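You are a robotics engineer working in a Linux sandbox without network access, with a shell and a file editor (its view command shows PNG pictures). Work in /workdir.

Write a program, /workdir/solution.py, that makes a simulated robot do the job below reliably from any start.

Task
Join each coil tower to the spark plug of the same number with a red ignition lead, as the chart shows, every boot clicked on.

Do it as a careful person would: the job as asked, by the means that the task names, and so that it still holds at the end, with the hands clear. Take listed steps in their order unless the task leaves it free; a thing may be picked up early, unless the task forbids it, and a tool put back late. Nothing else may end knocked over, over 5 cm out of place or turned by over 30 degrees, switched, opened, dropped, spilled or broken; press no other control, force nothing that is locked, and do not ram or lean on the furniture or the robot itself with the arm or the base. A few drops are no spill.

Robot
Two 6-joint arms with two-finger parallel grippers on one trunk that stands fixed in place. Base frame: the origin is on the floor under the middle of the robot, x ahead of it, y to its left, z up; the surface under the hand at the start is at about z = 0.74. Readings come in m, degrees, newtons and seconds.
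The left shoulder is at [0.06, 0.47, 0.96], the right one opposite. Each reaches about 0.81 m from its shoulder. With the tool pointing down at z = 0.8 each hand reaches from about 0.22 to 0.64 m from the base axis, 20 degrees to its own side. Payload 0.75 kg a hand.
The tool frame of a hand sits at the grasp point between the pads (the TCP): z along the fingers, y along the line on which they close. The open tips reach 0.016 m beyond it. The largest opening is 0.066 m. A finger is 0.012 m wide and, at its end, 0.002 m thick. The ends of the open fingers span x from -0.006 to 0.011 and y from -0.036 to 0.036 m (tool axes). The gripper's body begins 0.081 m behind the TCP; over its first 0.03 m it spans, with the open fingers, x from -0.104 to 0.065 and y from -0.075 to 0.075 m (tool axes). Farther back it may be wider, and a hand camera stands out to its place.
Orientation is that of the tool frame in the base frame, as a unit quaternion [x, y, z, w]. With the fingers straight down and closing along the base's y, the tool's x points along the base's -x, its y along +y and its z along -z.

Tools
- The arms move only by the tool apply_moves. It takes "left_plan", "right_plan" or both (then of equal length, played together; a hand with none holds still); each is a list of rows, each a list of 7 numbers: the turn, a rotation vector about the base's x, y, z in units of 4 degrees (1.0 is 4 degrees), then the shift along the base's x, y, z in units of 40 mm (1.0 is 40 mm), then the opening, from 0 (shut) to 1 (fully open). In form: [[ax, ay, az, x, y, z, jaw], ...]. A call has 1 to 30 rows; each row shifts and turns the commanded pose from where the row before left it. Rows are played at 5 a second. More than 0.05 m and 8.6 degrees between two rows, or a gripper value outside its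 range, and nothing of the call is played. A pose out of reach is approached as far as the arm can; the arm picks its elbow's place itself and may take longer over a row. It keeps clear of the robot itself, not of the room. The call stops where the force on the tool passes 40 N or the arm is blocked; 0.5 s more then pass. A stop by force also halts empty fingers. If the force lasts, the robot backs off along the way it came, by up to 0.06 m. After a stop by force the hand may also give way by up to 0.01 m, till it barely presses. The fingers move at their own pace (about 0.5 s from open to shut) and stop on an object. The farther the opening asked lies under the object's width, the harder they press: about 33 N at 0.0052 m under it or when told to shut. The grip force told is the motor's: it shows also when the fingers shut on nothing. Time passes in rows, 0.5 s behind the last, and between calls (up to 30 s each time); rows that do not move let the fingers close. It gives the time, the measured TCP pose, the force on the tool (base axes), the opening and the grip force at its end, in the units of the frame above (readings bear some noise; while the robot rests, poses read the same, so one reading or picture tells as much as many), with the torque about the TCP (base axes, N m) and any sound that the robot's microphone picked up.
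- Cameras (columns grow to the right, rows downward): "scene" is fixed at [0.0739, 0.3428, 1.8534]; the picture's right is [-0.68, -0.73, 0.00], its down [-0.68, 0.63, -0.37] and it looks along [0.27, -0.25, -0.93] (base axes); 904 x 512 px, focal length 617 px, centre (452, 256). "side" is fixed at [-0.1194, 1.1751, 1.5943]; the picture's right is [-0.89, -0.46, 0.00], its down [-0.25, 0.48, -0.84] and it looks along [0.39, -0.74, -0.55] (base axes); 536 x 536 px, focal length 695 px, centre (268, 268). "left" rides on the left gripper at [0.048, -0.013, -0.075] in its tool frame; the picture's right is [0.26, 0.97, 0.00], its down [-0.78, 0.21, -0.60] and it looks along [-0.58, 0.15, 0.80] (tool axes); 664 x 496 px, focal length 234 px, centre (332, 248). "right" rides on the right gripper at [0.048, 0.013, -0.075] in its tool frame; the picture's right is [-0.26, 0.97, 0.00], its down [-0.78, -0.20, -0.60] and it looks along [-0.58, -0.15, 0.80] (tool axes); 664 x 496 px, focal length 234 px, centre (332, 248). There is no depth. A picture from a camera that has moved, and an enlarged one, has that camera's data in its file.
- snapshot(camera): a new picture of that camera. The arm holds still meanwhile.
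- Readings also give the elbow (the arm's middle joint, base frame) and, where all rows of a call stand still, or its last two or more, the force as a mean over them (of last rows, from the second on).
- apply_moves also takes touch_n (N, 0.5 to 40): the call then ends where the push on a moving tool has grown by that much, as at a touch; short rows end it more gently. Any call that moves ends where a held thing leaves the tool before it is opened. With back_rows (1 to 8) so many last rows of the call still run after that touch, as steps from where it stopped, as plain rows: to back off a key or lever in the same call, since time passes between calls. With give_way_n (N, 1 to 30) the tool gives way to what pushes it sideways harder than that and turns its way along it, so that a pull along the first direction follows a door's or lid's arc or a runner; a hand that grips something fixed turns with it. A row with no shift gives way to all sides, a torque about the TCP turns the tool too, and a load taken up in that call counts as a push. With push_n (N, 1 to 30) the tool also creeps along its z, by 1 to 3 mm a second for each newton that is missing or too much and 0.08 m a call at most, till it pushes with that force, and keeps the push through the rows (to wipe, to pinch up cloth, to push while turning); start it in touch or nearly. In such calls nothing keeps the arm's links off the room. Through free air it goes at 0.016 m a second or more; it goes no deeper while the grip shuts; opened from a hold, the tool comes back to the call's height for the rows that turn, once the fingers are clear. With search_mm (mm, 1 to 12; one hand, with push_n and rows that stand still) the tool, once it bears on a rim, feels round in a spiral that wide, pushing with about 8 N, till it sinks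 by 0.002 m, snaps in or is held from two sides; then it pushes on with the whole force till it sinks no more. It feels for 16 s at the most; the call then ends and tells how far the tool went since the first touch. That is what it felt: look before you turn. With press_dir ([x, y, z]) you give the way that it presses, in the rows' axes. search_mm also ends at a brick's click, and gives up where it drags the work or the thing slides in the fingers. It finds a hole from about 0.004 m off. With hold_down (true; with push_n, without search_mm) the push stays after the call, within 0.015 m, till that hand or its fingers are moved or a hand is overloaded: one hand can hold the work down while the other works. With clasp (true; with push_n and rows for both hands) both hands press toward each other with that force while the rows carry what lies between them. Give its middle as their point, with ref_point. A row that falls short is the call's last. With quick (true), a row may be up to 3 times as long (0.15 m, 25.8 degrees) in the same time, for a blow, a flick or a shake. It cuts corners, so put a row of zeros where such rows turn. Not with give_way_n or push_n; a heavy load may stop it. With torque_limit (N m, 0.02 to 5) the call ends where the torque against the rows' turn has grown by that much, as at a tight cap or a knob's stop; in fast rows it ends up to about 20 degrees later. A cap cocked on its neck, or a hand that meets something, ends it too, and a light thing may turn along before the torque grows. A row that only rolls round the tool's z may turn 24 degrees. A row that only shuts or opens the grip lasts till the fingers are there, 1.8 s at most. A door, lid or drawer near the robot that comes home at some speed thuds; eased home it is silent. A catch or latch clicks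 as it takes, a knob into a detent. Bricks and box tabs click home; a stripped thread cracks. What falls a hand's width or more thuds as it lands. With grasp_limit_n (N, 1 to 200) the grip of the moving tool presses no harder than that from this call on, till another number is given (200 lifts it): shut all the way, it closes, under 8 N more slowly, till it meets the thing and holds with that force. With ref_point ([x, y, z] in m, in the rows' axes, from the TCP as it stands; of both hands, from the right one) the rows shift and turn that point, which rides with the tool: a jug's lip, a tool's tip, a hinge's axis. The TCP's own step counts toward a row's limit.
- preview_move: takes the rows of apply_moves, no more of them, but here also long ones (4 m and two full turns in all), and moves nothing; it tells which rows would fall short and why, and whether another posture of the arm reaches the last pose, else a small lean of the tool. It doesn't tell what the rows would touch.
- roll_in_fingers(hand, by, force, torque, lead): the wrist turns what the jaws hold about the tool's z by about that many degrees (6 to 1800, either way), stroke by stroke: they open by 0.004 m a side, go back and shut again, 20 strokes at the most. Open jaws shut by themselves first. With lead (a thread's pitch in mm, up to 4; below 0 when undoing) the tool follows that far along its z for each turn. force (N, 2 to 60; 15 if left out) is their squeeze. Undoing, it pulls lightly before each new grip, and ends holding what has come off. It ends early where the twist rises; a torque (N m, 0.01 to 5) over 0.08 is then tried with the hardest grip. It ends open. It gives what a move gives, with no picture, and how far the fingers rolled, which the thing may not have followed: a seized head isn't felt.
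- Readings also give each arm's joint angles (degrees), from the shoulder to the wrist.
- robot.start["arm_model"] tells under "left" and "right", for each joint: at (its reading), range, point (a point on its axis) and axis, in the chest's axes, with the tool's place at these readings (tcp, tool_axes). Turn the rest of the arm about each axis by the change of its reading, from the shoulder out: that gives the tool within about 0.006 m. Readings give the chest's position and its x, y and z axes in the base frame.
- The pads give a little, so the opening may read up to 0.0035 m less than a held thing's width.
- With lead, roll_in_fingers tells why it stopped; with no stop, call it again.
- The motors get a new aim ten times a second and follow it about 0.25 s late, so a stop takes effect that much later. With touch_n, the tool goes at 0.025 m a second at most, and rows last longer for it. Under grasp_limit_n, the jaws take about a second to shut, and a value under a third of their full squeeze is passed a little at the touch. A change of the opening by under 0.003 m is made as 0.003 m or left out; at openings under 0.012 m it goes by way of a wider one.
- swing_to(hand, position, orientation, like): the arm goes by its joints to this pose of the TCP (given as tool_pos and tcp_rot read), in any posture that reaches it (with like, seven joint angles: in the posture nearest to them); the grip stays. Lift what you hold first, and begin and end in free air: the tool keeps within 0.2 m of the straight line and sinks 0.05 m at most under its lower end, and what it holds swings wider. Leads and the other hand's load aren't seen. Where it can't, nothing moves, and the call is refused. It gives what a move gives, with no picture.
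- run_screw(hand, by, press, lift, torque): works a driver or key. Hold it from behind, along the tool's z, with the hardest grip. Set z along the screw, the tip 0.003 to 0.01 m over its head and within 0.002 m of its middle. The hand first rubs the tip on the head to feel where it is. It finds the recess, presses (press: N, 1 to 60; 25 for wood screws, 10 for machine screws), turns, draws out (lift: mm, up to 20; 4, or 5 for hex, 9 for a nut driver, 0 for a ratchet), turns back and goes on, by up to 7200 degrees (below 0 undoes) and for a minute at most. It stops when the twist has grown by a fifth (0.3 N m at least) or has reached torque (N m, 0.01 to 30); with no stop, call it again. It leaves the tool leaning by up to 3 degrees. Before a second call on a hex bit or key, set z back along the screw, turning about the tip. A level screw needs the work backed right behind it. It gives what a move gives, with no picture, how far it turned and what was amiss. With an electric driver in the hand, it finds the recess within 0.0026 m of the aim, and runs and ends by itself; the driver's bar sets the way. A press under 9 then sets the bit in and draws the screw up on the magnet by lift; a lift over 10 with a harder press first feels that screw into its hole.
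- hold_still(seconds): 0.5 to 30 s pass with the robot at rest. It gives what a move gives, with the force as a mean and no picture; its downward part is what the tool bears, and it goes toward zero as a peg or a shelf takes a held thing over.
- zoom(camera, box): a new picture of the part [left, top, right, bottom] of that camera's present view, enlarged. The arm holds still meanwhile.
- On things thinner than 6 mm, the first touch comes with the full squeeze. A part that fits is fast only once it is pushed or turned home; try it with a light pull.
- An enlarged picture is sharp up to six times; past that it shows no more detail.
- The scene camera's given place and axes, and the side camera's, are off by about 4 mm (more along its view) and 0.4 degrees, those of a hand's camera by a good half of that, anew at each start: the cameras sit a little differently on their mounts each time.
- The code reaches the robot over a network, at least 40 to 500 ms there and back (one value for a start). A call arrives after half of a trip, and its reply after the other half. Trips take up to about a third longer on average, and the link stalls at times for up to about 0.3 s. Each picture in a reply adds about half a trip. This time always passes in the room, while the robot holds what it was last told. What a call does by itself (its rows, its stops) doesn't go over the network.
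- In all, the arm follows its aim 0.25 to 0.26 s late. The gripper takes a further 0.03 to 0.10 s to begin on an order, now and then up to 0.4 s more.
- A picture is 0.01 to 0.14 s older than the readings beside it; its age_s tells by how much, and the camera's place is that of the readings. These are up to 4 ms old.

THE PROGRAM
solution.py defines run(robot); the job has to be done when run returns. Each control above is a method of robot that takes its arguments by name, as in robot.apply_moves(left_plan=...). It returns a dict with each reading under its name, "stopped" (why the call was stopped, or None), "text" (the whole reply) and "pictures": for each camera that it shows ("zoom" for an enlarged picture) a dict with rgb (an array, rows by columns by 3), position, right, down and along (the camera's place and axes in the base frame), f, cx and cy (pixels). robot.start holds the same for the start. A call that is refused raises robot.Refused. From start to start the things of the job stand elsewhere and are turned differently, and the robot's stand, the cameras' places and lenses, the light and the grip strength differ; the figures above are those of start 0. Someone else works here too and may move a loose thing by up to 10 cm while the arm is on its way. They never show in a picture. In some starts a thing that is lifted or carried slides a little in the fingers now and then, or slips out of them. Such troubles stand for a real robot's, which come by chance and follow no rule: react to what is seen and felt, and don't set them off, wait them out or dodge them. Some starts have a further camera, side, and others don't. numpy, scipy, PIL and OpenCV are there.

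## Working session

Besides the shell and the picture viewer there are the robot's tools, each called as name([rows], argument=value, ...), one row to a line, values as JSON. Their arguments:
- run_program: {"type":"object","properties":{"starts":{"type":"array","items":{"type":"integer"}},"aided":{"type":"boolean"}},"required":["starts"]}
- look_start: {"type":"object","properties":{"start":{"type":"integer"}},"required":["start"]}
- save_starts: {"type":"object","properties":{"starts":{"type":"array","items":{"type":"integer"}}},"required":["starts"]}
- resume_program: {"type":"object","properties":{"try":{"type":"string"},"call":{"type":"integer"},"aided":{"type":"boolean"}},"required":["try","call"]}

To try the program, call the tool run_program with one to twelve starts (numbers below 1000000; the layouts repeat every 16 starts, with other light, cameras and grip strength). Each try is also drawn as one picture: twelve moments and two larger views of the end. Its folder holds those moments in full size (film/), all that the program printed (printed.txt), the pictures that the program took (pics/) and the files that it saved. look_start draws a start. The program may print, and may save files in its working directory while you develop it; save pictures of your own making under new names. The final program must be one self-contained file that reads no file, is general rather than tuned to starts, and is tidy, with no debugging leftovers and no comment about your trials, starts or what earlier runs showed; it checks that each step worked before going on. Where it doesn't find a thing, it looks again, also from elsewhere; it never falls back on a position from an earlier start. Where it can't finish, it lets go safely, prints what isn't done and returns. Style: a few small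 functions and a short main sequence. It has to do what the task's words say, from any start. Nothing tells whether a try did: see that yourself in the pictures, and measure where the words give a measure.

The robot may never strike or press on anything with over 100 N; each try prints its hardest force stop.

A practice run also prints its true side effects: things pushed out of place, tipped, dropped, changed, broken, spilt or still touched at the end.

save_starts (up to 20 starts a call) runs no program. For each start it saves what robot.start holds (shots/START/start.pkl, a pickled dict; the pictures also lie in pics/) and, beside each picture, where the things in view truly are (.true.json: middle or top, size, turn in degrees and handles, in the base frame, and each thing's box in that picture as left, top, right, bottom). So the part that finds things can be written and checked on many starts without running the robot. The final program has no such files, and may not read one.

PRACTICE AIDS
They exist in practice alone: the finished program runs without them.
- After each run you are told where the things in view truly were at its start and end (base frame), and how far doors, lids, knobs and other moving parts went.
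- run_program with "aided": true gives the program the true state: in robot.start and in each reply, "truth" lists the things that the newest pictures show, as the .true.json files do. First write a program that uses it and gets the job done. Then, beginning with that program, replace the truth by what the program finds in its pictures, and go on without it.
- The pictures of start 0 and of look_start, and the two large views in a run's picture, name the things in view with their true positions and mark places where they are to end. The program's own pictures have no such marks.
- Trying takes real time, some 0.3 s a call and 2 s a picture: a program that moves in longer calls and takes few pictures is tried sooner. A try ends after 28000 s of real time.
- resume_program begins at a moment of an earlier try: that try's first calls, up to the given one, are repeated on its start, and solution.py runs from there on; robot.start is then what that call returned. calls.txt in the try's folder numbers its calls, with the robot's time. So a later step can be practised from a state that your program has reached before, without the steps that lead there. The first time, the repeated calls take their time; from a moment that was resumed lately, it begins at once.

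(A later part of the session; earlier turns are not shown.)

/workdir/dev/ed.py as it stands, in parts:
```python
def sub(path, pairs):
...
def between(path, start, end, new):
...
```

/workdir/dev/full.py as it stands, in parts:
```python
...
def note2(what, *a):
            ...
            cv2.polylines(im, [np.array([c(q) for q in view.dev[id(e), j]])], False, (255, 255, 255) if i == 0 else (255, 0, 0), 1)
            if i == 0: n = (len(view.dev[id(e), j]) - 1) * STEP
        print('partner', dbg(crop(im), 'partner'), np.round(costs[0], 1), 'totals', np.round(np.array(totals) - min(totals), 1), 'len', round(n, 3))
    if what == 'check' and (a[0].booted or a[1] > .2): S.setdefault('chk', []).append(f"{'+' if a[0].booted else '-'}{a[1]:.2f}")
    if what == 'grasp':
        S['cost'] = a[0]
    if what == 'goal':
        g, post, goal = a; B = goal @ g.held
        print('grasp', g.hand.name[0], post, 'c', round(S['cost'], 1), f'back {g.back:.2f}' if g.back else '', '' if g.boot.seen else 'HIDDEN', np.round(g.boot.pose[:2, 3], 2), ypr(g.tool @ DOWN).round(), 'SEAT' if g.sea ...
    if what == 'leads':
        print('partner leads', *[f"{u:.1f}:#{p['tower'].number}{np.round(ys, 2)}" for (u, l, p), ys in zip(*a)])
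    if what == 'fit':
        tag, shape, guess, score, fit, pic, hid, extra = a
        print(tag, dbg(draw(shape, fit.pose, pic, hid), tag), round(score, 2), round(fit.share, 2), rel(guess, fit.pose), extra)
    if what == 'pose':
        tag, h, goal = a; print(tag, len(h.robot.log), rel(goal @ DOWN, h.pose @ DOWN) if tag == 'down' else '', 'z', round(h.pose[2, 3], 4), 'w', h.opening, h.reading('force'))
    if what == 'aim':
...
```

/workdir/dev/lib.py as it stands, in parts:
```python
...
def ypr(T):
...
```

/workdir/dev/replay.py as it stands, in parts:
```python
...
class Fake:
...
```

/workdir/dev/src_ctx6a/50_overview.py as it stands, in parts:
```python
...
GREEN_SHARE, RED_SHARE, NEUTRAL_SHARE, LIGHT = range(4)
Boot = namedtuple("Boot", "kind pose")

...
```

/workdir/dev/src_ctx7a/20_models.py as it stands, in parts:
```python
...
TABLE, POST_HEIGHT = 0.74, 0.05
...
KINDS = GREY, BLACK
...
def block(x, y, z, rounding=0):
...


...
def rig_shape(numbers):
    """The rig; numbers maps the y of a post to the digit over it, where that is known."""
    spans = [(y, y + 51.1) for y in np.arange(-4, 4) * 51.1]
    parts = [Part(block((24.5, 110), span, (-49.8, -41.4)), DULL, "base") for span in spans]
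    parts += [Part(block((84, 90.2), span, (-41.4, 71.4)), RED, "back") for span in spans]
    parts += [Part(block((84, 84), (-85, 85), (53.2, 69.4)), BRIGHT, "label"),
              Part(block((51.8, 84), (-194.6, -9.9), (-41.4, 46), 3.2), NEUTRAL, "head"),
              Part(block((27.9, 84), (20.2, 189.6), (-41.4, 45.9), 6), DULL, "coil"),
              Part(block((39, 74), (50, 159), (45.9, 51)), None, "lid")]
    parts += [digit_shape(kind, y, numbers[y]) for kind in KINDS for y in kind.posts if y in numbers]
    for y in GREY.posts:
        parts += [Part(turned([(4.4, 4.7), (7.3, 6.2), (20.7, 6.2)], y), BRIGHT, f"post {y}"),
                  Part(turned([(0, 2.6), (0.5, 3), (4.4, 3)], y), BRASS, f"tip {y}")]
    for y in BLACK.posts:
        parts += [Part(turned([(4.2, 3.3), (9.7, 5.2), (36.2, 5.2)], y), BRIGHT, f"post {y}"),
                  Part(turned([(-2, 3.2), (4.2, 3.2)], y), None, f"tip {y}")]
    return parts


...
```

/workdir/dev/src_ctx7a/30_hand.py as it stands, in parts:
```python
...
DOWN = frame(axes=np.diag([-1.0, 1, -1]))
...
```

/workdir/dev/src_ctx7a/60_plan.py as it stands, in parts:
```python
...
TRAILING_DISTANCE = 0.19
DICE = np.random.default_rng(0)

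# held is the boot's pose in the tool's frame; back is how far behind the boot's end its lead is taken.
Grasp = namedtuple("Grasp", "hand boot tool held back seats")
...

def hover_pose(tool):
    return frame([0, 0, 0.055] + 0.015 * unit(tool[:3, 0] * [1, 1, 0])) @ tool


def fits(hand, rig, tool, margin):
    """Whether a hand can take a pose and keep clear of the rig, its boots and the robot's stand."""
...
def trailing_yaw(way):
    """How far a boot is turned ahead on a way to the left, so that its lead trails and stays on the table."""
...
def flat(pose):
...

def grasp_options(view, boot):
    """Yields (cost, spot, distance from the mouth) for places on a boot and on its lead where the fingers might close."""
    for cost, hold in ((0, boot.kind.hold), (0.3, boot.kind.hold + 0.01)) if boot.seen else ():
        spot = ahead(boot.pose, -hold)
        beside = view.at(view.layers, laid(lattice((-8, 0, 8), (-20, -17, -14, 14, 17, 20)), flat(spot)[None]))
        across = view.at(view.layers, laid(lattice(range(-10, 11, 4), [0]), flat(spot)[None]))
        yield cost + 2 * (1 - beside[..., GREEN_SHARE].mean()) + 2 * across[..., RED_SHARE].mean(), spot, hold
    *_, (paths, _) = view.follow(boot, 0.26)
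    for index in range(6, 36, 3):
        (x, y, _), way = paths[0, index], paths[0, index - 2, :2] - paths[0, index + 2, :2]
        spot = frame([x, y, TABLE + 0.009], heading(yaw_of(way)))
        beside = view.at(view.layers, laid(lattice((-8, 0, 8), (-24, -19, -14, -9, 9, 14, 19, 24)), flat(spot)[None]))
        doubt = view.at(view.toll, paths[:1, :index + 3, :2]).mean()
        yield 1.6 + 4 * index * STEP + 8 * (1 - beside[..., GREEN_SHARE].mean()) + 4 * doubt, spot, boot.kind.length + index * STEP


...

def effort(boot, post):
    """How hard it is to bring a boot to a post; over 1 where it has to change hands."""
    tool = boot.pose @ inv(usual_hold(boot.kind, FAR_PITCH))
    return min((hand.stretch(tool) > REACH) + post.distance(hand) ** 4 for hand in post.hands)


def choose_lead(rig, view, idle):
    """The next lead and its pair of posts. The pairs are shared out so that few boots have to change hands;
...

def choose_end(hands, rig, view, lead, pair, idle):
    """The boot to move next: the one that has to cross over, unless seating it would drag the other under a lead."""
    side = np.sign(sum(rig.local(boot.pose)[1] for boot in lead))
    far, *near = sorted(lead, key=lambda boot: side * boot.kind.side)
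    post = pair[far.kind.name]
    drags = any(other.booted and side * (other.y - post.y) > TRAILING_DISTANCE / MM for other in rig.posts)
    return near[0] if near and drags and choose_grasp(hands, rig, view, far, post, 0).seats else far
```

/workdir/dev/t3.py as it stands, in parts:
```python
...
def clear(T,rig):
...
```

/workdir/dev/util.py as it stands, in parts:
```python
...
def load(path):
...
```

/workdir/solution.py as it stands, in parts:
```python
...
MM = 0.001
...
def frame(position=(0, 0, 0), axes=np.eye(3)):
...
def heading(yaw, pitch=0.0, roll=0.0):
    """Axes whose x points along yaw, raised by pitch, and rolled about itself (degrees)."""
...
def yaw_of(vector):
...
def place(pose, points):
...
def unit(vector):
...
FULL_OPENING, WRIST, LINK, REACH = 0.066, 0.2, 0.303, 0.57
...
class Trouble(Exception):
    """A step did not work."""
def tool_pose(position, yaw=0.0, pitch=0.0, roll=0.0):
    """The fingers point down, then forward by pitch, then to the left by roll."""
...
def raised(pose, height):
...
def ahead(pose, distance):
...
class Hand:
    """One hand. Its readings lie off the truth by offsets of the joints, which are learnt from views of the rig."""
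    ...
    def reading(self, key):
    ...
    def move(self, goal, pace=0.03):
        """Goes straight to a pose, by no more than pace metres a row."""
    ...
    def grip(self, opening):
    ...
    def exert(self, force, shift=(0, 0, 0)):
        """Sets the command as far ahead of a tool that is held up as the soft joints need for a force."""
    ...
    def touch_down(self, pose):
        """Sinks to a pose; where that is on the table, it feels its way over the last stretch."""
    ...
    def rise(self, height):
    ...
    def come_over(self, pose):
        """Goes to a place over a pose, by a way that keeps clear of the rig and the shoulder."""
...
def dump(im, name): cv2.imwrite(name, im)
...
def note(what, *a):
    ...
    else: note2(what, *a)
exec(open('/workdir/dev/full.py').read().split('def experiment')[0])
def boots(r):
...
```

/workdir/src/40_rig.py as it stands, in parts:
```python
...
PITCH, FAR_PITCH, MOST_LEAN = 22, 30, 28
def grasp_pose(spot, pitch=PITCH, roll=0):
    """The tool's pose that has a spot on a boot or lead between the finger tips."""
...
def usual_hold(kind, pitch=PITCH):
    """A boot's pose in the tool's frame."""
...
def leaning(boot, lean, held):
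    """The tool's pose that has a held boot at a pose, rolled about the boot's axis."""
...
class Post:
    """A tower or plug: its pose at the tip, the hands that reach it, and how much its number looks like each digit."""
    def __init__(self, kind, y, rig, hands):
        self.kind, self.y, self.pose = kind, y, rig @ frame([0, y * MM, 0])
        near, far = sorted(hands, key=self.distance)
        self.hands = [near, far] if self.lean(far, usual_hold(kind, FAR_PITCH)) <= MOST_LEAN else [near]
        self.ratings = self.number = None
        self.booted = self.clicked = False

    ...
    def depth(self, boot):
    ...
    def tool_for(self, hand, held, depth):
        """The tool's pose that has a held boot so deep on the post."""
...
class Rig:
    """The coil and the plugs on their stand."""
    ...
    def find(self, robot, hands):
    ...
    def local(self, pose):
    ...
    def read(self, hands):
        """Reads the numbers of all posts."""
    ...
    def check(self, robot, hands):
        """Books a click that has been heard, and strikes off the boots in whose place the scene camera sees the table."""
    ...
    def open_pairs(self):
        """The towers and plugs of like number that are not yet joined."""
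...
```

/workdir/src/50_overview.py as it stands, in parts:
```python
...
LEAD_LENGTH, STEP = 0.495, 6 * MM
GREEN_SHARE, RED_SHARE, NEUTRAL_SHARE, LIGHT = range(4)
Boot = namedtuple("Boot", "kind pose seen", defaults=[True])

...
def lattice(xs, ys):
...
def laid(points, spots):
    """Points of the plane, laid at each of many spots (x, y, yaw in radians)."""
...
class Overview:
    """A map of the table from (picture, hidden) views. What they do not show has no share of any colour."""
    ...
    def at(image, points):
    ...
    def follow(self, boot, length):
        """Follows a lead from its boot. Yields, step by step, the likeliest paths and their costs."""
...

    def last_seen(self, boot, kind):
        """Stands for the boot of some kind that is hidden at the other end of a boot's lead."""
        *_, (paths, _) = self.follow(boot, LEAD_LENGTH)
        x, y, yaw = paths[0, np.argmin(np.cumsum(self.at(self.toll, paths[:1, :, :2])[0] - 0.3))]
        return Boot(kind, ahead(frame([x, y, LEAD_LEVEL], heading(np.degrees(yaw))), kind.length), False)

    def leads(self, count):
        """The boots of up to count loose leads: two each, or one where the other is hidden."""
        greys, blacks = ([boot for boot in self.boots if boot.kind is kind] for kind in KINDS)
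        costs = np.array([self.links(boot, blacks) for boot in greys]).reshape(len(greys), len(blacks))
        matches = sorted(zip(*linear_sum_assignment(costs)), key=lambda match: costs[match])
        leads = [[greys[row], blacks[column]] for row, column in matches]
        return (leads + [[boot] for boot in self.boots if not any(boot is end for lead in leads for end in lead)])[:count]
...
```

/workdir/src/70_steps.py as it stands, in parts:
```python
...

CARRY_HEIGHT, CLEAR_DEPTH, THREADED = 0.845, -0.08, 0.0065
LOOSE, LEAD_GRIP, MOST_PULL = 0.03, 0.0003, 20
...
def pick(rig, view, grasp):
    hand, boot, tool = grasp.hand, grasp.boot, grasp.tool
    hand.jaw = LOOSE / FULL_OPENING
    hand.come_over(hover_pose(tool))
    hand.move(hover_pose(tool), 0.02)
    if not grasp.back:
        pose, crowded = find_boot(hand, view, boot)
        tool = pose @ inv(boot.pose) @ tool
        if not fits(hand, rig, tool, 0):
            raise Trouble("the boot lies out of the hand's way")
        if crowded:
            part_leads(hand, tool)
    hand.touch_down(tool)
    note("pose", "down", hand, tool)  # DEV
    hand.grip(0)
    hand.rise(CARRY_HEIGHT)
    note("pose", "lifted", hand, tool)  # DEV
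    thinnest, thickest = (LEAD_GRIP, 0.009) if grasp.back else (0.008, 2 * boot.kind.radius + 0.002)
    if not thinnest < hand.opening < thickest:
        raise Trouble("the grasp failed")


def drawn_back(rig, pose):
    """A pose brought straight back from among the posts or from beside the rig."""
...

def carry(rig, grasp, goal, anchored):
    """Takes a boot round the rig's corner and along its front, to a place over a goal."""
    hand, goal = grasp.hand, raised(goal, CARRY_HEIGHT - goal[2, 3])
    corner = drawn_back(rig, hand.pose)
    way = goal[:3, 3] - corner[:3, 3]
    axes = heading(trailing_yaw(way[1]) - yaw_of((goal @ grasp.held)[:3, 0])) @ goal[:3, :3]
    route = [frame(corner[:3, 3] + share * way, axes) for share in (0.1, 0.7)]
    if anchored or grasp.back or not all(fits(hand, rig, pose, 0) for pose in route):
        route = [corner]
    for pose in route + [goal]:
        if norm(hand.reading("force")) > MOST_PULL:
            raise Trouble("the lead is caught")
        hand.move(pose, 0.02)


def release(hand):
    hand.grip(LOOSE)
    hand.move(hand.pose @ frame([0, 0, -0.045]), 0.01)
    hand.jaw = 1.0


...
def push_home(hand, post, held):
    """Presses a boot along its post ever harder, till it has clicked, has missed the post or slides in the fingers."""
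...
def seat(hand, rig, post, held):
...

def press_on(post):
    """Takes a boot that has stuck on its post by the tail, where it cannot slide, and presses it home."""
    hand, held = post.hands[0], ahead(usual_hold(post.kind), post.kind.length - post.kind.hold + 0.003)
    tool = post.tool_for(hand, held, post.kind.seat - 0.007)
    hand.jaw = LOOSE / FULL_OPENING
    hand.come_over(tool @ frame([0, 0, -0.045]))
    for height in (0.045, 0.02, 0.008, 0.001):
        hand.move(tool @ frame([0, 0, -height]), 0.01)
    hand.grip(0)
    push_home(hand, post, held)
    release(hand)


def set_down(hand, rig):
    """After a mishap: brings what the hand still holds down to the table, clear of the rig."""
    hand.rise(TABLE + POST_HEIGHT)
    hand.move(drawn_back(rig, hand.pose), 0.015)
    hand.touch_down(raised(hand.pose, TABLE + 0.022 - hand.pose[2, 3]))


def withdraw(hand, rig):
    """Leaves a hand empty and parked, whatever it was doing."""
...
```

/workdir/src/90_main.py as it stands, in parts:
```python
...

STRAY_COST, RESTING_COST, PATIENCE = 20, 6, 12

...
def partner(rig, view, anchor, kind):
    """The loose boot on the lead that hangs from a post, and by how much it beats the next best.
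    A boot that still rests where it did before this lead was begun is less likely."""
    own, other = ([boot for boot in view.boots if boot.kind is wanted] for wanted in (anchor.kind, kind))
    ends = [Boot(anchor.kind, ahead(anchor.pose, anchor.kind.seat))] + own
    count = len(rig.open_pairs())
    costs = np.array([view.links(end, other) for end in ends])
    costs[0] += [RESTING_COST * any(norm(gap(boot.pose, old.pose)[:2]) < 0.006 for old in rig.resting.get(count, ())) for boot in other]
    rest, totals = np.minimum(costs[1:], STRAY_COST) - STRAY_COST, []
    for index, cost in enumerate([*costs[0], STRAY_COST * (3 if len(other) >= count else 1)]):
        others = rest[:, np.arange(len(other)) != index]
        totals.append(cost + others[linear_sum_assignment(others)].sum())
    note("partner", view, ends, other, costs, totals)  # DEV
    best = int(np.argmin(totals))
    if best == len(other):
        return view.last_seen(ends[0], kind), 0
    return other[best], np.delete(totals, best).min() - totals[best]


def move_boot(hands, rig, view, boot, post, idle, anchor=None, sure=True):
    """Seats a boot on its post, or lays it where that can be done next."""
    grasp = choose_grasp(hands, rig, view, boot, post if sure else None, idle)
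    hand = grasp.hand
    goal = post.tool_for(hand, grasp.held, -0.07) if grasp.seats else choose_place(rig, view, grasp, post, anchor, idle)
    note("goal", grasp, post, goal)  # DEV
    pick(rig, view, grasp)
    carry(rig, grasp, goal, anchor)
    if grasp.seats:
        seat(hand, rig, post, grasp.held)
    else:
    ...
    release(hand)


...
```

View /workdir/pics/m.png

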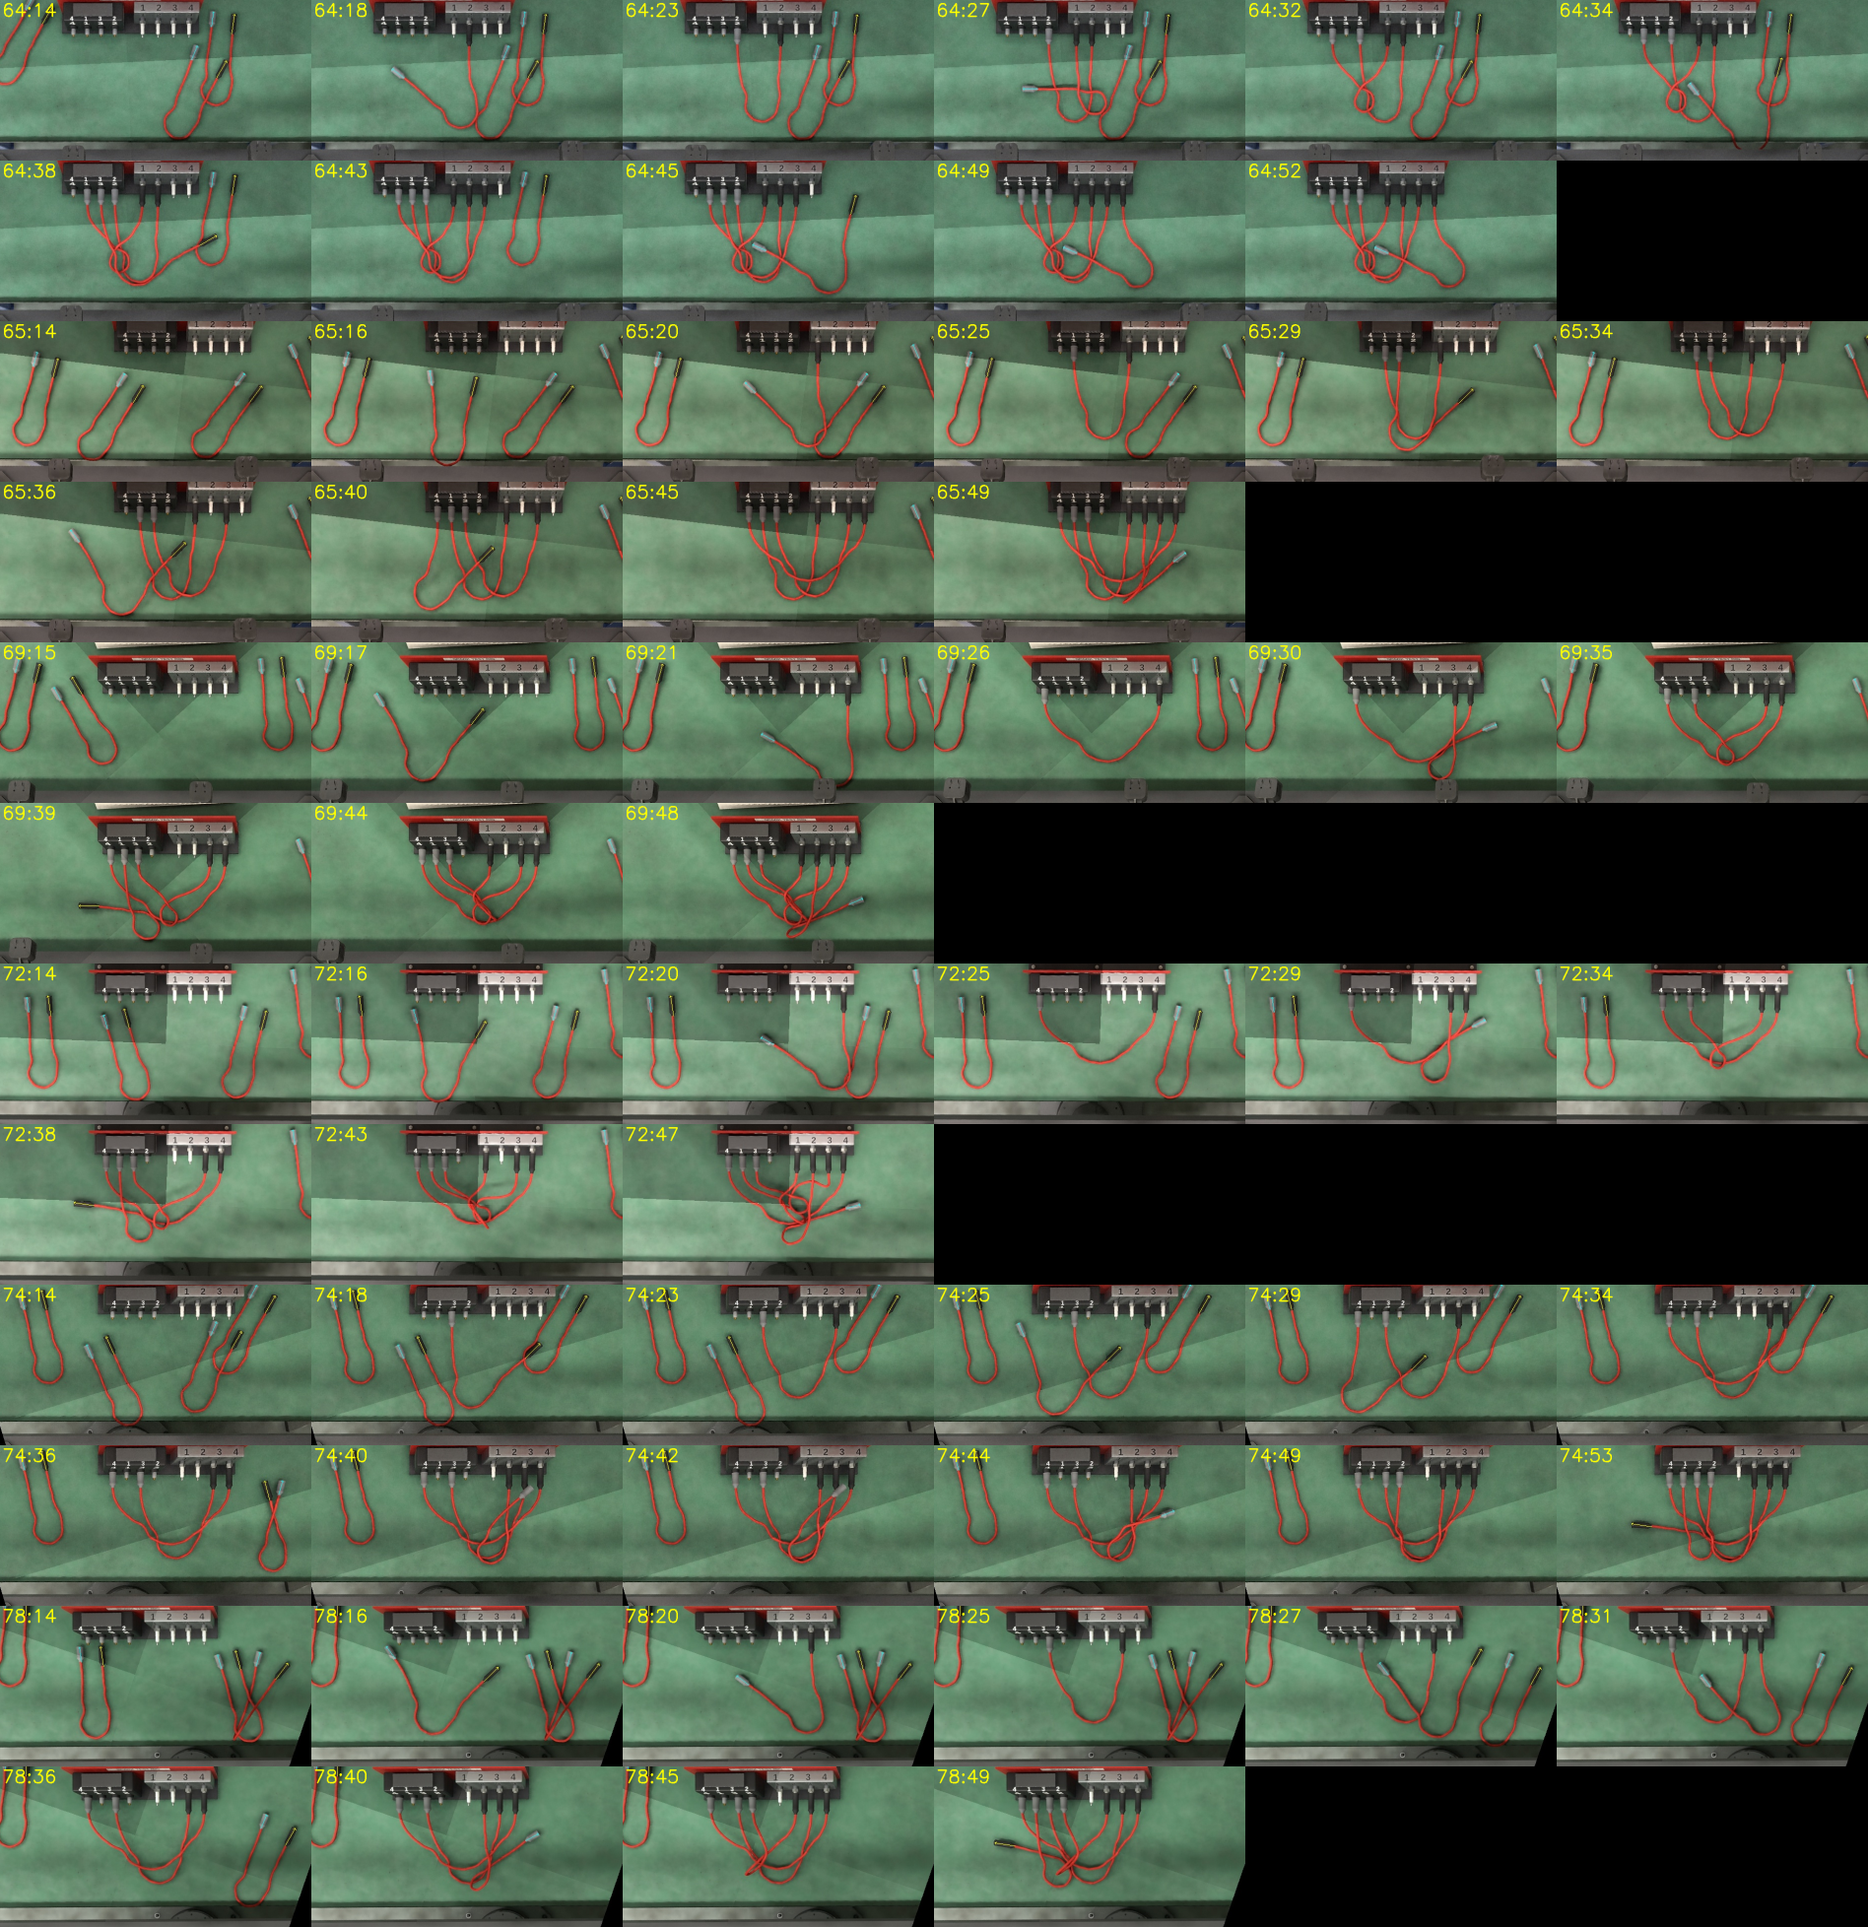

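```bash
cd /workdir
python3 - <<'E'
import sys; sys.path.insert(0,'dev')
from ed import *
P='src/60_plan.py'
between(P,'# held is the boot','def hover_pose','''# An errand is to seat a boot on its post or, with a wish, to lay it near that place.
Errand = namedtuple("Errand", "boot post wish cost", defaults=[None, 0])
# held is the boot's pose in the tool's frame; back is how far behind the boot's end its lead is taken.
Grasp = namedtuple("Grasp", "hand errand tool held back seats")


def chance(idle):
    """Noise on a cost, so that other ways get their turn after some steps without progress."""
    return DICE.normal(0, 0.1 * np.clip(idle - 1, 0, 4))


''')
between(P,'def grasp_options','def effort','''def boot_spots(view, boot):
    """Yields (cost, spot, distance from the mouth) for places on a boot where the fingers might close."""
    for cost, hold in ((0, boot.kind.hold), (0.3, boot.kind.hold + 0.01)):
        spot = ahead(boot.pose, -hold)
        beside = view.at(view.layers, laid(lattice((-8, 0, 8), (-20, -17, -14, 14, 17, 20)), flat(spot)[None]))
        across = view.at(view.layers, laid(lattice(range(-10, 11, 4), [0]), flat(spot)[None]))
        yield cost + 2 * (1 - beside[..., GREEN_SHARE].mean()) + 2 * across[..., RED_SHARE].mean(), spot, hold


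def lead_spots(view, boot):
    """The same for places on the boot's lead."""
    *_, (paths, _) = view.follow(boot, 0.26)
    for index in range(6, 36, 3):
        (x, y, _), way = paths[0, index], paths[0, index - 2, :2] - paths[0, index + 2, :2]
        spot = frame([x, y, TABLE + 0.009], heading(yaw_of(way)))
        beside = view.at(view.layers, laid(lattice((-8, 0, 8), (-24, -19, -14, -9, 9, 14, 19, 24)), flat(spot)[None]))
        doubt = view.at(view.toll, paths[:1, :index + 3, :2]).mean()
        yield 2 + 4 * index * STEP + 8 * (1 - beside[..., GREEN_SHARE].mean()) + 4 * doubt, spot, boot.kind.length + index * STEP


def grasps(hands, errand, spots, idle):
    """Yields (cost, grasp) for the ways to take a boot at some spots. Those that can seat it come cheaper."""
    for (cost, spot, hold), hand, flip, pitch, roll in product(
            spots, hands, (0, 180), (PITCH, FAR_PITCH, 10, 0, -15), (0, -10, 10, -22, 22, -33, 33)):
        tool = grasp_pose(spot @ frame(axes=heading(flip)), pitch, roll)
        held, back = ahead(inv(grasp_pose(frame(axes=heading(flip)), pitch)), hold), max(0, hold - errand.boot.kind.length)
        straight = errand.wish is None and hand in errand.post.hands and not back and not flip and pitch >= 10
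        lean = errand.post.lean(hand, held) / MOST_LEAN if straight else np.inf
        cost += 0.3 * lean ** 4 if lean <= 1 else 1.1 + 0.4 * min(idle, 2)
        cost += flip / 400 + abs(pitch - (0 if flip else PITCH)) / 60 + abs(roll) / 100 + (roll / 30) ** 2
        yield errand.cost + cost + chance(idle), Grasp(hand, errand, tool, held, back, lean <= 1)


def best_grasp(rig, options):
    """The cheapest grasp that its hand can get at, or None."""
    for cost, grasp in sorted(options, key=lambda option: option[0]):
        if fits(grasp.hand, rig, grasp.tool, 0.006) and fits(grasp.hand, rig, hover_pose(grasp.tool), 0.003):
            note("grasp", cost, grasp)  # DEV
            return grasp
    return None


def choose_place(rig, view, grasp, anchor, idle):
    """The tool's pose for laying a boot where it lies free and a hand that serves its post can take it up.
    anchor is the post that holds the lead's other end, if any."""
    (boot, post, wish, _), giver = grasp.errand, grasp.hand
    kind, old = boot.kind, boot.pose[:2, 3]
    taker = giver if grasp.back or wish is not None or giver in post.hands else post.hands[0]
    points = np.array(list(product(np.arange(0.27, 0.5, 0.015), np.arange(-0.51, 0.52, 0.015))))
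    if grasp.back:
        way = unit(old - points)
        spots = np.c_[points + way * (grasp.back + kind.length), np.arctan2(way[:, 1], way[:, 0])]
        costs = 10 * (grasp.back + kind.length + 0.06 - norm(old - points, axis=1)).clip(0) + 0.5 * np.abs(spots[:, 2])
    else:
        spots = np.c_[np.repeat(points + [kind.hold, 0], 7, 0), np.tile(np.radians(np.arange(-45, 46, 15)), len(points))]
        points = np.repeat(points, 7, 0)
        costs = 0.5 * np.abs(spots[:, 2] - np.radians(trailing_yaw(spots[:, 1] - old[1]))) + 8 * (0.44 - spots[:, 0]).clip(0)
    for width, weight in ((24, 5), (40, 1.5)):
        ground = laid(lattice(np.linspace(-kind.length / MM - 5, 10, 12), np.linspace(-width, width, 13)), spots)
        costs += weight * (1 - view.at(view.layers, ground)[..., GREEN_SHARE].mean(1))
    costs += 0.5 * norm(spots[:, :2] - old, axis=1) if wish is None else 10 * norm(spots[:, :2] - wish[:2], axis=1)
    costs += 20 * (0.08 - view.at(view.table, spots[:, None, :2])[:, 0]).clip(0)
    if anchor:
        costs += 100 * (norm(points - anchor.pose[:2, 3], axis=1) - 0.7 * LEAD_LENGTH).clip(0)
    fallback = None
    for x, y, yaw in spots[np.argsort(costs + [0.3 * chance(idle) for _ in costs])]:
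        pose = frame([x, y, TABLE + kind.radius], heading(np.degrees(yaw)))
        tools = (leaning(pose, lean, grasp.held) for lean in (0, -12, 12, -24, 24))
        tool = next((tool for tool in tools if fits(giver, rig, tool, 0.015)), None)
        if tool is not None and fits(taker, rig, pose @ inv(usual_hold(kind)), 0.025):
            return tool
        fallback = tool if fallback is None else fallback
    if fallback is None:
        raise Trouble("there is no room to lay the boot down")
    return fallback


''')
between(P,'def choose_end',None,'''def first_errands(rig, lead, pair):
    """What may be done next with a loose lead. The boot that has to cross over goes first, unless seating it would
    drag the other under a seated lead: then it is left well to one side of the other's post while that is served.
    A boot that is hard to get at is drawn out by the other."""
    side = np.sign(sum(rig.local(boot.pose)[1] for boot in lead))
    errands = [Errand(boot, pair[boot.kind.name]) for boot in sorted(lead, key=lambda boot: side * boot.kind.side)]
    if len(errands) == 1:
        return errands
    far, near = errands
    if any(post.booted and side * (post.y - far.post.y) * MM > TRAILING_DISTANCE for post in rig.posts):
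        outside = side * (rig.local(far.boot.pose)[1] - near.post.y * MM)
        if outside < -0.07 or (outside > TRAILING_DISTANCE and near.post.hands[0] in far.post.hands):
            errands.reverse()
        elif near.post.hands[0] in far.post.hands:
            errands[0] = far._replace(wish=place(near.post.pose, [-0.05, -0.14 * side, 0]))
    first, other = errands
    return [first, other._replace(wish=other.boot.pose[:3, 3] + [-0.12, 0.04 * side, 0], cost=1.2)]
''')
sub('src/50_overview.py',[('Boot = namedtuple("Boot", "kind pose seen", defaults=[True])','Boot = namedtuple("Boot", "kind pose")')])
between('src/50_overview.py','    def last_seen','    def leads','')
sub('src/20_models.py',[("block((24.5, 110), span","block((24.5, 124), span")])
S='src/70_steps.py'
sub(S,[("CARRY_HEIGHT, CLEAR_DEPTH, THREADED = 0.845, -0.08, 0.0065","DRAG_HEIGHT, CARRY_HEIGHT, HANGING_HEIGHT = 0.8, 0.845, 1.33\nCLEAR_DEPTH, THREADED = -0.08, 0.0065"),
("hand, boot, tool = grasp.hand, grasp.boot, grasp.tool","hand, boot, tool = grasp.hand, grasp.errand.boot, grasp.tool"),
("    hand.rise(CARRY_HEIGHT)\n","    hand.rise(DRAG_HEIGHT if grasp.back else CARRY_HEIGHT)\n")])
between(S,'def carry','def release','''def haul(hand, route):
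    for pose in route:
        if norm(hand.reading("force")) > MOST_PULL:
            raise Trouble("the lead is caught")
        hand.move(pose, 0.02)


def carry(rig, grasp, goal, anchored):
    """Takes a boot round the rig's corner and along its front, to a place over a goal."""
    hand, goal = grasp.hand, raised(goal, (DRAG_HEIGHT if grasp.back else CARRY_HEIGHT) - goal[2, 3])
    corner = drawn_back(rig, hand.pose)
    way = goal[:3, 3] - corner[:3, 3]
    axes = heading(trailing_yaw(way[1]) - yaw_of((goal @ grasp.held)[:3, 0])) @ goal[:3, :3]
    route = [frame(corner[:3, 3] + share * way, axes) for share in (0.1, 0.7)]
    if anchored or grasp.back or not all(fits(hand, rig, pose, 0) for pose in route):
        route = [corner]
    haul(hand, route + [goal])


def hoist(rig, hand, goal):
    """Lifts a lead by its boot till it hangs free of the others, and lets it down again by a goal."""
    route = [drawn_back(rig, hand.pose)]
    for share, lift in ((0, 0.2), (0, 0.4), (0.05, 0.6), (0.1, 0.8), (0.2, 1), (0.7, 1), (0.8, 0.5), (1, 0.15)):
        y = route[0][1, 3] + share * (goal[1, 3] - route[0][1, 3])
        spot = np.array([0.36, y, CARRY_HEIGHT + lift * (HANGING_HEIGHT - CARRY_HEIGHT)])
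        route.append(tool_pose(spot, lift * yaw_of(spot - hand.shoulder), PITCH + 50 * lift))
    haul(hand, route + [raised(goal, CARRY_HEIGHT - goal[2, 3])])


''')
between(S,'def press_on','def set_down','''def take_on_post(hand, tool):
    """Grips a boot that is on its post."""
    hand.jaw = LOOSE / FULL_OPENING
    hand.come_over(tool @ frame([0, 0, -0.045]))
    for height in (0.045, 0.02, 0.008, 0.001):
        hand.move(tool @ frame([0, 0, -height]), 0.01)
    hand.grip(0)


def press_on(post):
    """Takes a boot that has stuck on its post by the tail, where it cannot slide, and presses it home."""
    hand, held = post.hands[0], ahead(usual_hold(post.kind), post.kind.length - post.kind.hold + 0.003)
    take_on_post(hand, post.tool_for(hand, held, post.kind.seat - 0.007))
    push_home(hand, post, held)
    release(hand)


def pull_off(hand, post, held):
    """Pulls a held boot ever harder, till it has left its post."""
    axis, depths = post.pose[:3, 0], [post.depth(hand.pose @ held)] * 2
    for force in range(4, 38, 3):
        hand.exert(-force * axis, (depths[-1] - depths[-2]) * axis)
        note("push", -force, hand, post, held)  # DEV
        depths.append(post.depth(hand.pose @ held))
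        if depths[-1] < 0:
            break
    hand.exert(0 * axis)
    hand.snapped = False
    if depths[-1] > 0 or hand.opening < 0.008:
        release(hand)
        raise Trouble(f"the boot does not come off {post}")
    post.booted = post.clicked = False


''')
M='src/90_main.py'
sub(M,[("STRAY_COST, RESTING_COST, PATIENCE = 20, 6, 12","STRAY_COST, RESTING_COST = 20, 6\nPATIENCE, MOST_IDLE, MOST_STEPS = 5, 12, 60"),
("""    if best == len(other):
        return view.last_seen(ends[0], kind), 0
    return other[best], np.delete(totals, best).min() - totals[best]
""","""    return (other[best], np.delete(totals, best).min() - totals[best]) if best < len(other) else (None, 0)
"""),("hangs from a post, and by how much","hangs from a post, if it shows, and by how much")])
between(M,'def move_boot',None,'''def move_boot(rig, view, grasp, idle, anchor=None):
    """Seats a boot on its post, or lays it where that can be done next."""
    hand, post = grasp.hand, grasp.errand.post
    goal = post.tool_for(hand, grasp.held, -0.07) if grasp.seats else choose_place(rig, view, grasp, anchor, idle)
    note("goal", grasp, post, goal)  # DEV
    pick(rig, view, grasp)
    carry(rig, grasp, goal, anchor)
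    if grasp.seats:
        seat(hand, rig, post, grasp.held)
    else:
        hand.touch_down(goal)
    release(hand)


def take_off(rig, view, post):
    """Unplugs a lead whose other boot is not to be had, and lays it beside the rig for a new try."""
    hand, held = post.hands[0], usual_hold(post.kind)
    errand = Errand(Boot(post.kind, post.seated), post, place(rig.pose, [-0.04, 0.44 * hand.side, 0]))
    grasp = Grasp(hand, errand, post.tool_for(hand, held, post.kind.seat), held, 0, False)
    goal = choose_place(rig, view, grasp, None, 0)
    note("goal", grasp, post, goal)  # DEV
    take_on_post(hand, grasp.tool)
    pull_off(hand, post, held)
    rig.resting.clear()
    hoist(rig, hand, goal)
    hand.touch_down(goal)
    release(hand)


def begin_lead(hands, rig, view, idle):
    """Moves a boot of a loose lead."""
    rig.resting.setdefault(len(rig.open_pairs()), view.boots)
    options = []
    for errand in first_errands(rig, *choose_lead(rig, view, idle)):
        options += grasps(hands, errand, [*boot_spots(view, errand.boot), *lead_spots(view, errand.boot)], idle)
    grasp = best_grasp(rig, options)
    if not grasp:
        raise Trouble("the lead is not to be had")
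    move_boot(rig, view, grasp, idle)


def finish_lead(hands, rig, view, anchor, idle):
    """Moves the loose boot of the lead that hangs from a post; it is seated only once it is surely that lead's."""
    post = next(post for post in rig.posts if post.number == anchor.number and post is not anchor)
    boot, margin = partner(rig, view, anchor, post.kind)
    errand = boot and Errand(boot, post, None if margin > (4 if idle < 3 else 1) else boot.pose[:3, 3] + [0, 0.06 * post.kind.side, 0])
    grasp = boot and best_grasp(rig, grasps(hands, errand, boot_spots(view, boot), idle))
    if grasp and idle < PATIENCE:
        move_boot(rig, view, grasp, idle, anchor)
    else:
        take_off(rig, view, anchor)


def advance(robot, hands, rig, idle):
    """Does the next step of the job; idle counts the steps since a boot last went on or off."""
    stuck = [post for post in rig.posts if post.booted and not post.clicked]
    anchors = [post for pair in rig.open_pairs() for post in pair.values() if post.booted]
    if not rig.posts:
        rig.find(robot, hands)
    elif not rig.posts[0].number:
        rig.read(hands)
    elif stuck:
        press_on(stuck[0])
    elif anchors:
        finish_lead(hands, rig, survey(robot, hands, rig), anchors[0], idle)
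    else:
        begin_lead(hands, rig, survey(robot, hands, rig), idle)


def run(robot):
    hands, rig = [Hand(robot, name) for name in ("left", "right")], Rig()
    state, idle = None, 0
    for step in count():
        for hand in hands:
            withdraw(hand, rig)
        rig.check(robot, hands)
        before, state = state, [(post.number, post.booted, post.clicked) for post in rig.posts]
        idle = idle + 1 if state == before else 0
        missing = [str(post) for post in rig.posts if not post.clicked] if rig.posts else ["any post"]
        if not missing or idle == MOST_IDLE or step == MOST_STEPS:
            break
        try:
            advance(robot, hands, rig, idle)
        except Trouble as trouble:
            print(trouble)
    print("Not done: no boot is clicked onto " + ", ".join(missing) if missing else "All four leads are clicked on.")
''')
sub(M,[("ends = [Boot(anchor.kind, ahead(anchor.pose, anchor.kind.seat))] + own","ends = [Boot(anchor.kind, anchor.seated)] + own"),
("    for step in count():\n","    for step in range(MOST_STEPS + 1):\n")])
sub('src/40_rig.py',[("""        near, far = sorted(hands""","""        self.seated = ahead(self.pose, kind.seat)
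        near, far = sorted(hands""")])
sub('dev/full.py',[("'' if g.boot.seen else 'HIDDEN', np.round(g.boot.pose[:2, 3], 2)","'' if g.errand.wish is None else f'wish {np.round(g.errand.wish[:2], 2)}', np.round(g.errand.boot.pose[:2, 3], 2)"),("round(S['cost'], 1)","round(S.get('cost', 0), 1)")])
open('dev/full.py','a').write('''_take_off = take_off
def take_off(rig, view, post): print('TAKE_OFF', post); _take_off(rig, view, post)
''')
E
cat > dev/dump.py <<'E'
"""dump.py RUN...: replays runs, saves the state at each survey to /workdir/dev/states/RUN.pkl"""
from replay import *
os.makedirs('/workdir/dev/states',exist_ok=True)
for run in sys.argv[1:]:
    r=Fake(run); ns={}; exec(open(r.run+'/solution.py').read(),ns); ns['note']=lambda *a:None; out={}
    S=ns['survey']
    def survey(robot,hands,rig):
        st=dict(call=len(r.log),rig=rig.pose,posts=[(p.number,p.booted,p.clicked) for p in rig.posts],
            resting={k:[(b.kind.name,b.pose) for b in v] for k,v in getattr(rig,'resting',{}).items()},
            hands=[{k:getattr(h,k) for k in('offsets','doubt','mount','trim','jaw','reply') if hasattr(h,k)} for h in hands])
        for h in st['hands']: h['reply']={k:v for k,v in h['reply'].items() if k!='pictures'}
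        v=S(robot,hands,rig); st['view']={k:getattr(v,k) for k in('eye','layers','toll','table')}
        for k in('layers','toll','table'): st['view'][k]=st['view'][k].astype(np.float16)
        st['boots']=[(b.kind.name,b.pose) for b in v.boots]; out[len(r.log)]=st
        return v
    ns['survey']=survey
    with contextlib.suppress(Done), contextlib.redirect_stdout(io.StringIO()): ns['real_run'](r)
    pickle.dump(out,open(f'/workdir/dev/states/{run}.pkl','wb')); print(run,list(out),flush=True)
E
cd dev; df -h /workdir | tail -1; (python3 dump.py 028_start64 028_start65 028_start68 028_start69 028_start71 & python3 dump.py 028_start72 028_start74 028_start75 028_start78 028_start79; wait)
```

```text
/dev/vda        252G  5.2G   77G   7% /
028_start64 [42, 89, 129, 177, 217, 244, 286, 330, 353, 396, 417]
028_start72 [42, 65, 110, 148, 192, 228, 266, 307, 348]
028_start65 [42, 65, 108, 149, 188, 231, 255, 295, 343, 388]
028_start74 [42, 80, 128, 151, 188, 230, 254, 308, 340, 362, 398, 438]
028_start68 [46, 68, 91, 131, 153, 175, 197, 207, 229, 251, 273, 297, 319, 341, 363]
028_start75 [426, 471, 514, 537, 575]
028_start69 [44, 67, 110, 146, 191, 228, 269, 316, 359]
028_start78 [42, 65, 108, 148, 171, 213, 250, 293, 330, 371]
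028_start71 [44, 67, 114, 131, 148, 188, 228, 253, 298, 344, 367, 391, 436, 479, 512, 544, 576, 606, 621, 636, 666, 699, 721]
028_start79 [42, 87, 130, 153, 163, 189, 228, 250, 272, 294, 336, 387, 419, 451, 483, 515, 545, 577, 609, 641, 667, 693, 721]
```

```bash
cd /workdir && cat > dev/state.py <<'E'
def load_state(run, call, robot):
    st = pickle.load(open(f'/workdir/dev/states/{run}.pkl', 'rb'))[call]; K = {k.name: k for k in KINDS}
    hands = [Hand(robot, n) for n in ('left', 'right')]; rig = Rig(); rig.pose = st['rig']
    rig.posts = [Post(k, y, rig.pose, hands) for k in KINDS for y in k.posts]
    for p, s in zip(rig.posts, st['posts']): p.number, p.booted, p.clicked = s
    for h, s in zip(hands, st['hands']): h.__dict__.update(s)
    rig.resting = {k: [Boot(K[n], p) for n, p in v] for k, v in st['resting'].items()}
    view = Overview.__new__(Overview); view.__dict__.update({k: np.float32(v) for k, v in st['view'].items()}); view.boots = [Boot(K[n], p) for n, p in st['boots']]
    return hands, rig, view
E
cat > dev/t21.py <<'E'
exec(open('/workdir/dev/lib.py').read()); exec(open('/workdir/dev/state.py').read())
from replay import Fake
S={}
def note(w,*a):
    S[w]=a
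    if w=='goal':
        g,post,goal=a; B=goal@g.held; e=g.errand
        print(g.hand.name[0],post,'c',round(S.get('grasp',[0])[0],1),f'back {g.back:.2f}' if g.back else '',np.round(e.boot.pose[:2,3],2),ypr(g.tool@DOWN).round(),'SEAT' if g.seats else f'LAY {np.round(B[:2,3],2)} {ypr(B)[0]:.0f}','' if e.wish is None else f'wish {np.round(e.wish[:2],2)}',end=' '); raise Trouble('')
_t=take_off
def take_off(*a): print('TAKE_OFF',end=' '); _t(*a)
for arg in sys.argv[1:]:
    run,*calls=arg.split(':'); robot=Fake(run)
    for call in map(int,calls) if calls else pickle.load(open(f'/workdir/dev/states/{run}.pkl','rb')):
        hands,rig,view=load_state(run,call,robot); survey=lambda *a:view; t=time.time(); print(run[-2:],call,end=' ')
        try: advance(robot,hands,rig,0)
        except Trouble as e: print(e,f'{time.time()-t:.0f}s')
E
python3 dev/t21.py 028_start68:46:68:91:131:153:175 028_start79:42:130:153:189:228:336:387 028_start74:230:254:308:340 028_start69 028_start65
```

```text
68 46 r plug 4 c 2.9  [ 0.58 -0.28] [-38.  -0.  10.] LAY [ 0.47 -0.31] -15 wish [ 0.46 -0.32]  2s
68 68 r tower 4 c 1.1  [ 0.51 -0.26] [60. 22.  0.] LAY [0.41 0.06] 45   2s
68 91 l tower 4 c 0.0  [0.41 0.06] [53. 22.  0.] SEAT   2s
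68 131 l plug 4 c 1.1  [0.33 0.08] [-60.  22.  -0.] LAY [ 0.42 -0.01] -15   1s
68 153 l plug 4 c 1.1  [0.38 0.08] [-38.  22.   0.] LAY [ 0.42 -0.01] -15   1s
68 175 l plug 4 c 1.1  [0.38 0.09] [-38.  22.   0.] LAY [ 0.42 -0.06] -30   1s
79 42 r tower 3 c 0.5  [ 0.51 -0.13] [ 7. 22.  0.] SEAT   2s
79 130 l plug 4 c 1.1  [0.42 0.1 ] [-53.  22.   0.] LAY [ 0.45 -0.06] -30   1s
79 153 l tower 4 c 1.5  [0.51 0.14] [-8. 22.  0.] SEAT   1s
79 189 l tower 4 c 0.0  [0.45 0.13] [-15.  22.   0.] SEAT   1s
79 228 l plug 4 c 1.1  [ 0.39 -0.05] [-53.  22.   0.] LAY [ 0.38 -0.09] -30 wish [ 0.39 -0.11]  1s
79 336 l plug 1 c 1.6  [0.41 0.29] [67. 22.  0.] LAY [ 0.45 -0.04] -30 wish [ 0.46 -0.04]  1s
79 387 TAKE_OFF l tower 1 c 1.6  [0.53 0.1 ] [ 0. 22.  0.] LAY [0.47 0.42] 45 wish [0.47 0.41]  1s
74 230 r plug 2 c 0.0  [ 0.59 -0.36] [-30.  22.   0.] SEAT   1s
74 254 r plug 2 c 0.0  [ 0.52 -0.33] [15. 22.  0.] SEAT   1s
74 308 TAKE_OFF r plug 2 c 0.0  [ 0.54 -0.11] [ 0. 22. -0.] LAY [ 0.47 -0.48] -45 wish [ 0.47 -0.47]  1s
74 340 TAKE_OFF r plug 2 c 0.0  [ 0.54 -0.11] [ 0. 22. -0.] LAY [ 0.47 -0.48] -45 wish [ 0.47 -0.47]  1s
69 44 l plug 4 c 1.3  [0.52 0.25] [ 30.  22. -10.] LAY [ 0.42 -0.04] -30   2s
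69 67 r plug 4 c 0.0  [ 0.43 -0.05] [-38.  22.   0.] SEAT   1s
69 110 l tower 4 c 0.0  [0.35 0.05] [60. 22.  0.] SEAT   1s
69 146 r tower 3 c 1.3  [ 0.57 -0.31] [ 7. 22. 10.] LAY [ 0.4  -0.03] 45 wish [ 0.4  -0.03]  1s
69 191 r tower 3 c 0.0  [ 0.38 -0.29] [-67.  22.   0.] SEAT   1s
69 228 l tower 1 c 0.0  [0.58 0.41] [-15.  22.   0.] SEAT   1s
69 269 l plug 1 c 0.1  [0.32 0.23] [90. 22.  0.] SEAT   1s
69 316 r plug 2 c 0.0  [ 0.54 -0.49] [22. 22.  0.] SEAT   1s
69 359 r tower 2 c 0.0  [ 0.34 -0.25] [-67.  22.   0.] SEAT   0s
65 42 r plug 1 c 0.8  [0.43 0.04] [-30.  22.  22.] SEAT   1s
65 65 r plug 1 c 0.0  [ 0.46 -0.03] [-15.  22.   0.] SEAT   2s
65 108 l tower 1 c 0.0  [0.44 0.1 ] [45. 22.  0.] SEAT   1s
65 149 r tower 3 c 0.0  [ 0.47 -0.27] [-38.  22.   0.] SEAT   1s
65 188 r plug 3 c 0.0  [ 0.42 -0.22] [-45.  22.   0.] SEAT   1s
65 231 l plug 4 c 1.1  [0.51 0.29] [-15.  22.   0.] LAY [ 0.45 -0.07] -30   1s
65 255 l tower 4 c 0.0  [0.48 0.25] [38. 22.  0.] SEAT   1s
65 295 r plug 4 c 0.0  [ 0.43 -0.08] [-45.  22.   0.] SEAT   1s
65 343 r plug 2 c 0.0  [ 0.58 -0.46] [22. 22.  0.] SEAT   1s
65 388 r tower 2 c 0.0  [ 0.41 -0.29] [-53.  22.   0.] SEAT   0s
```

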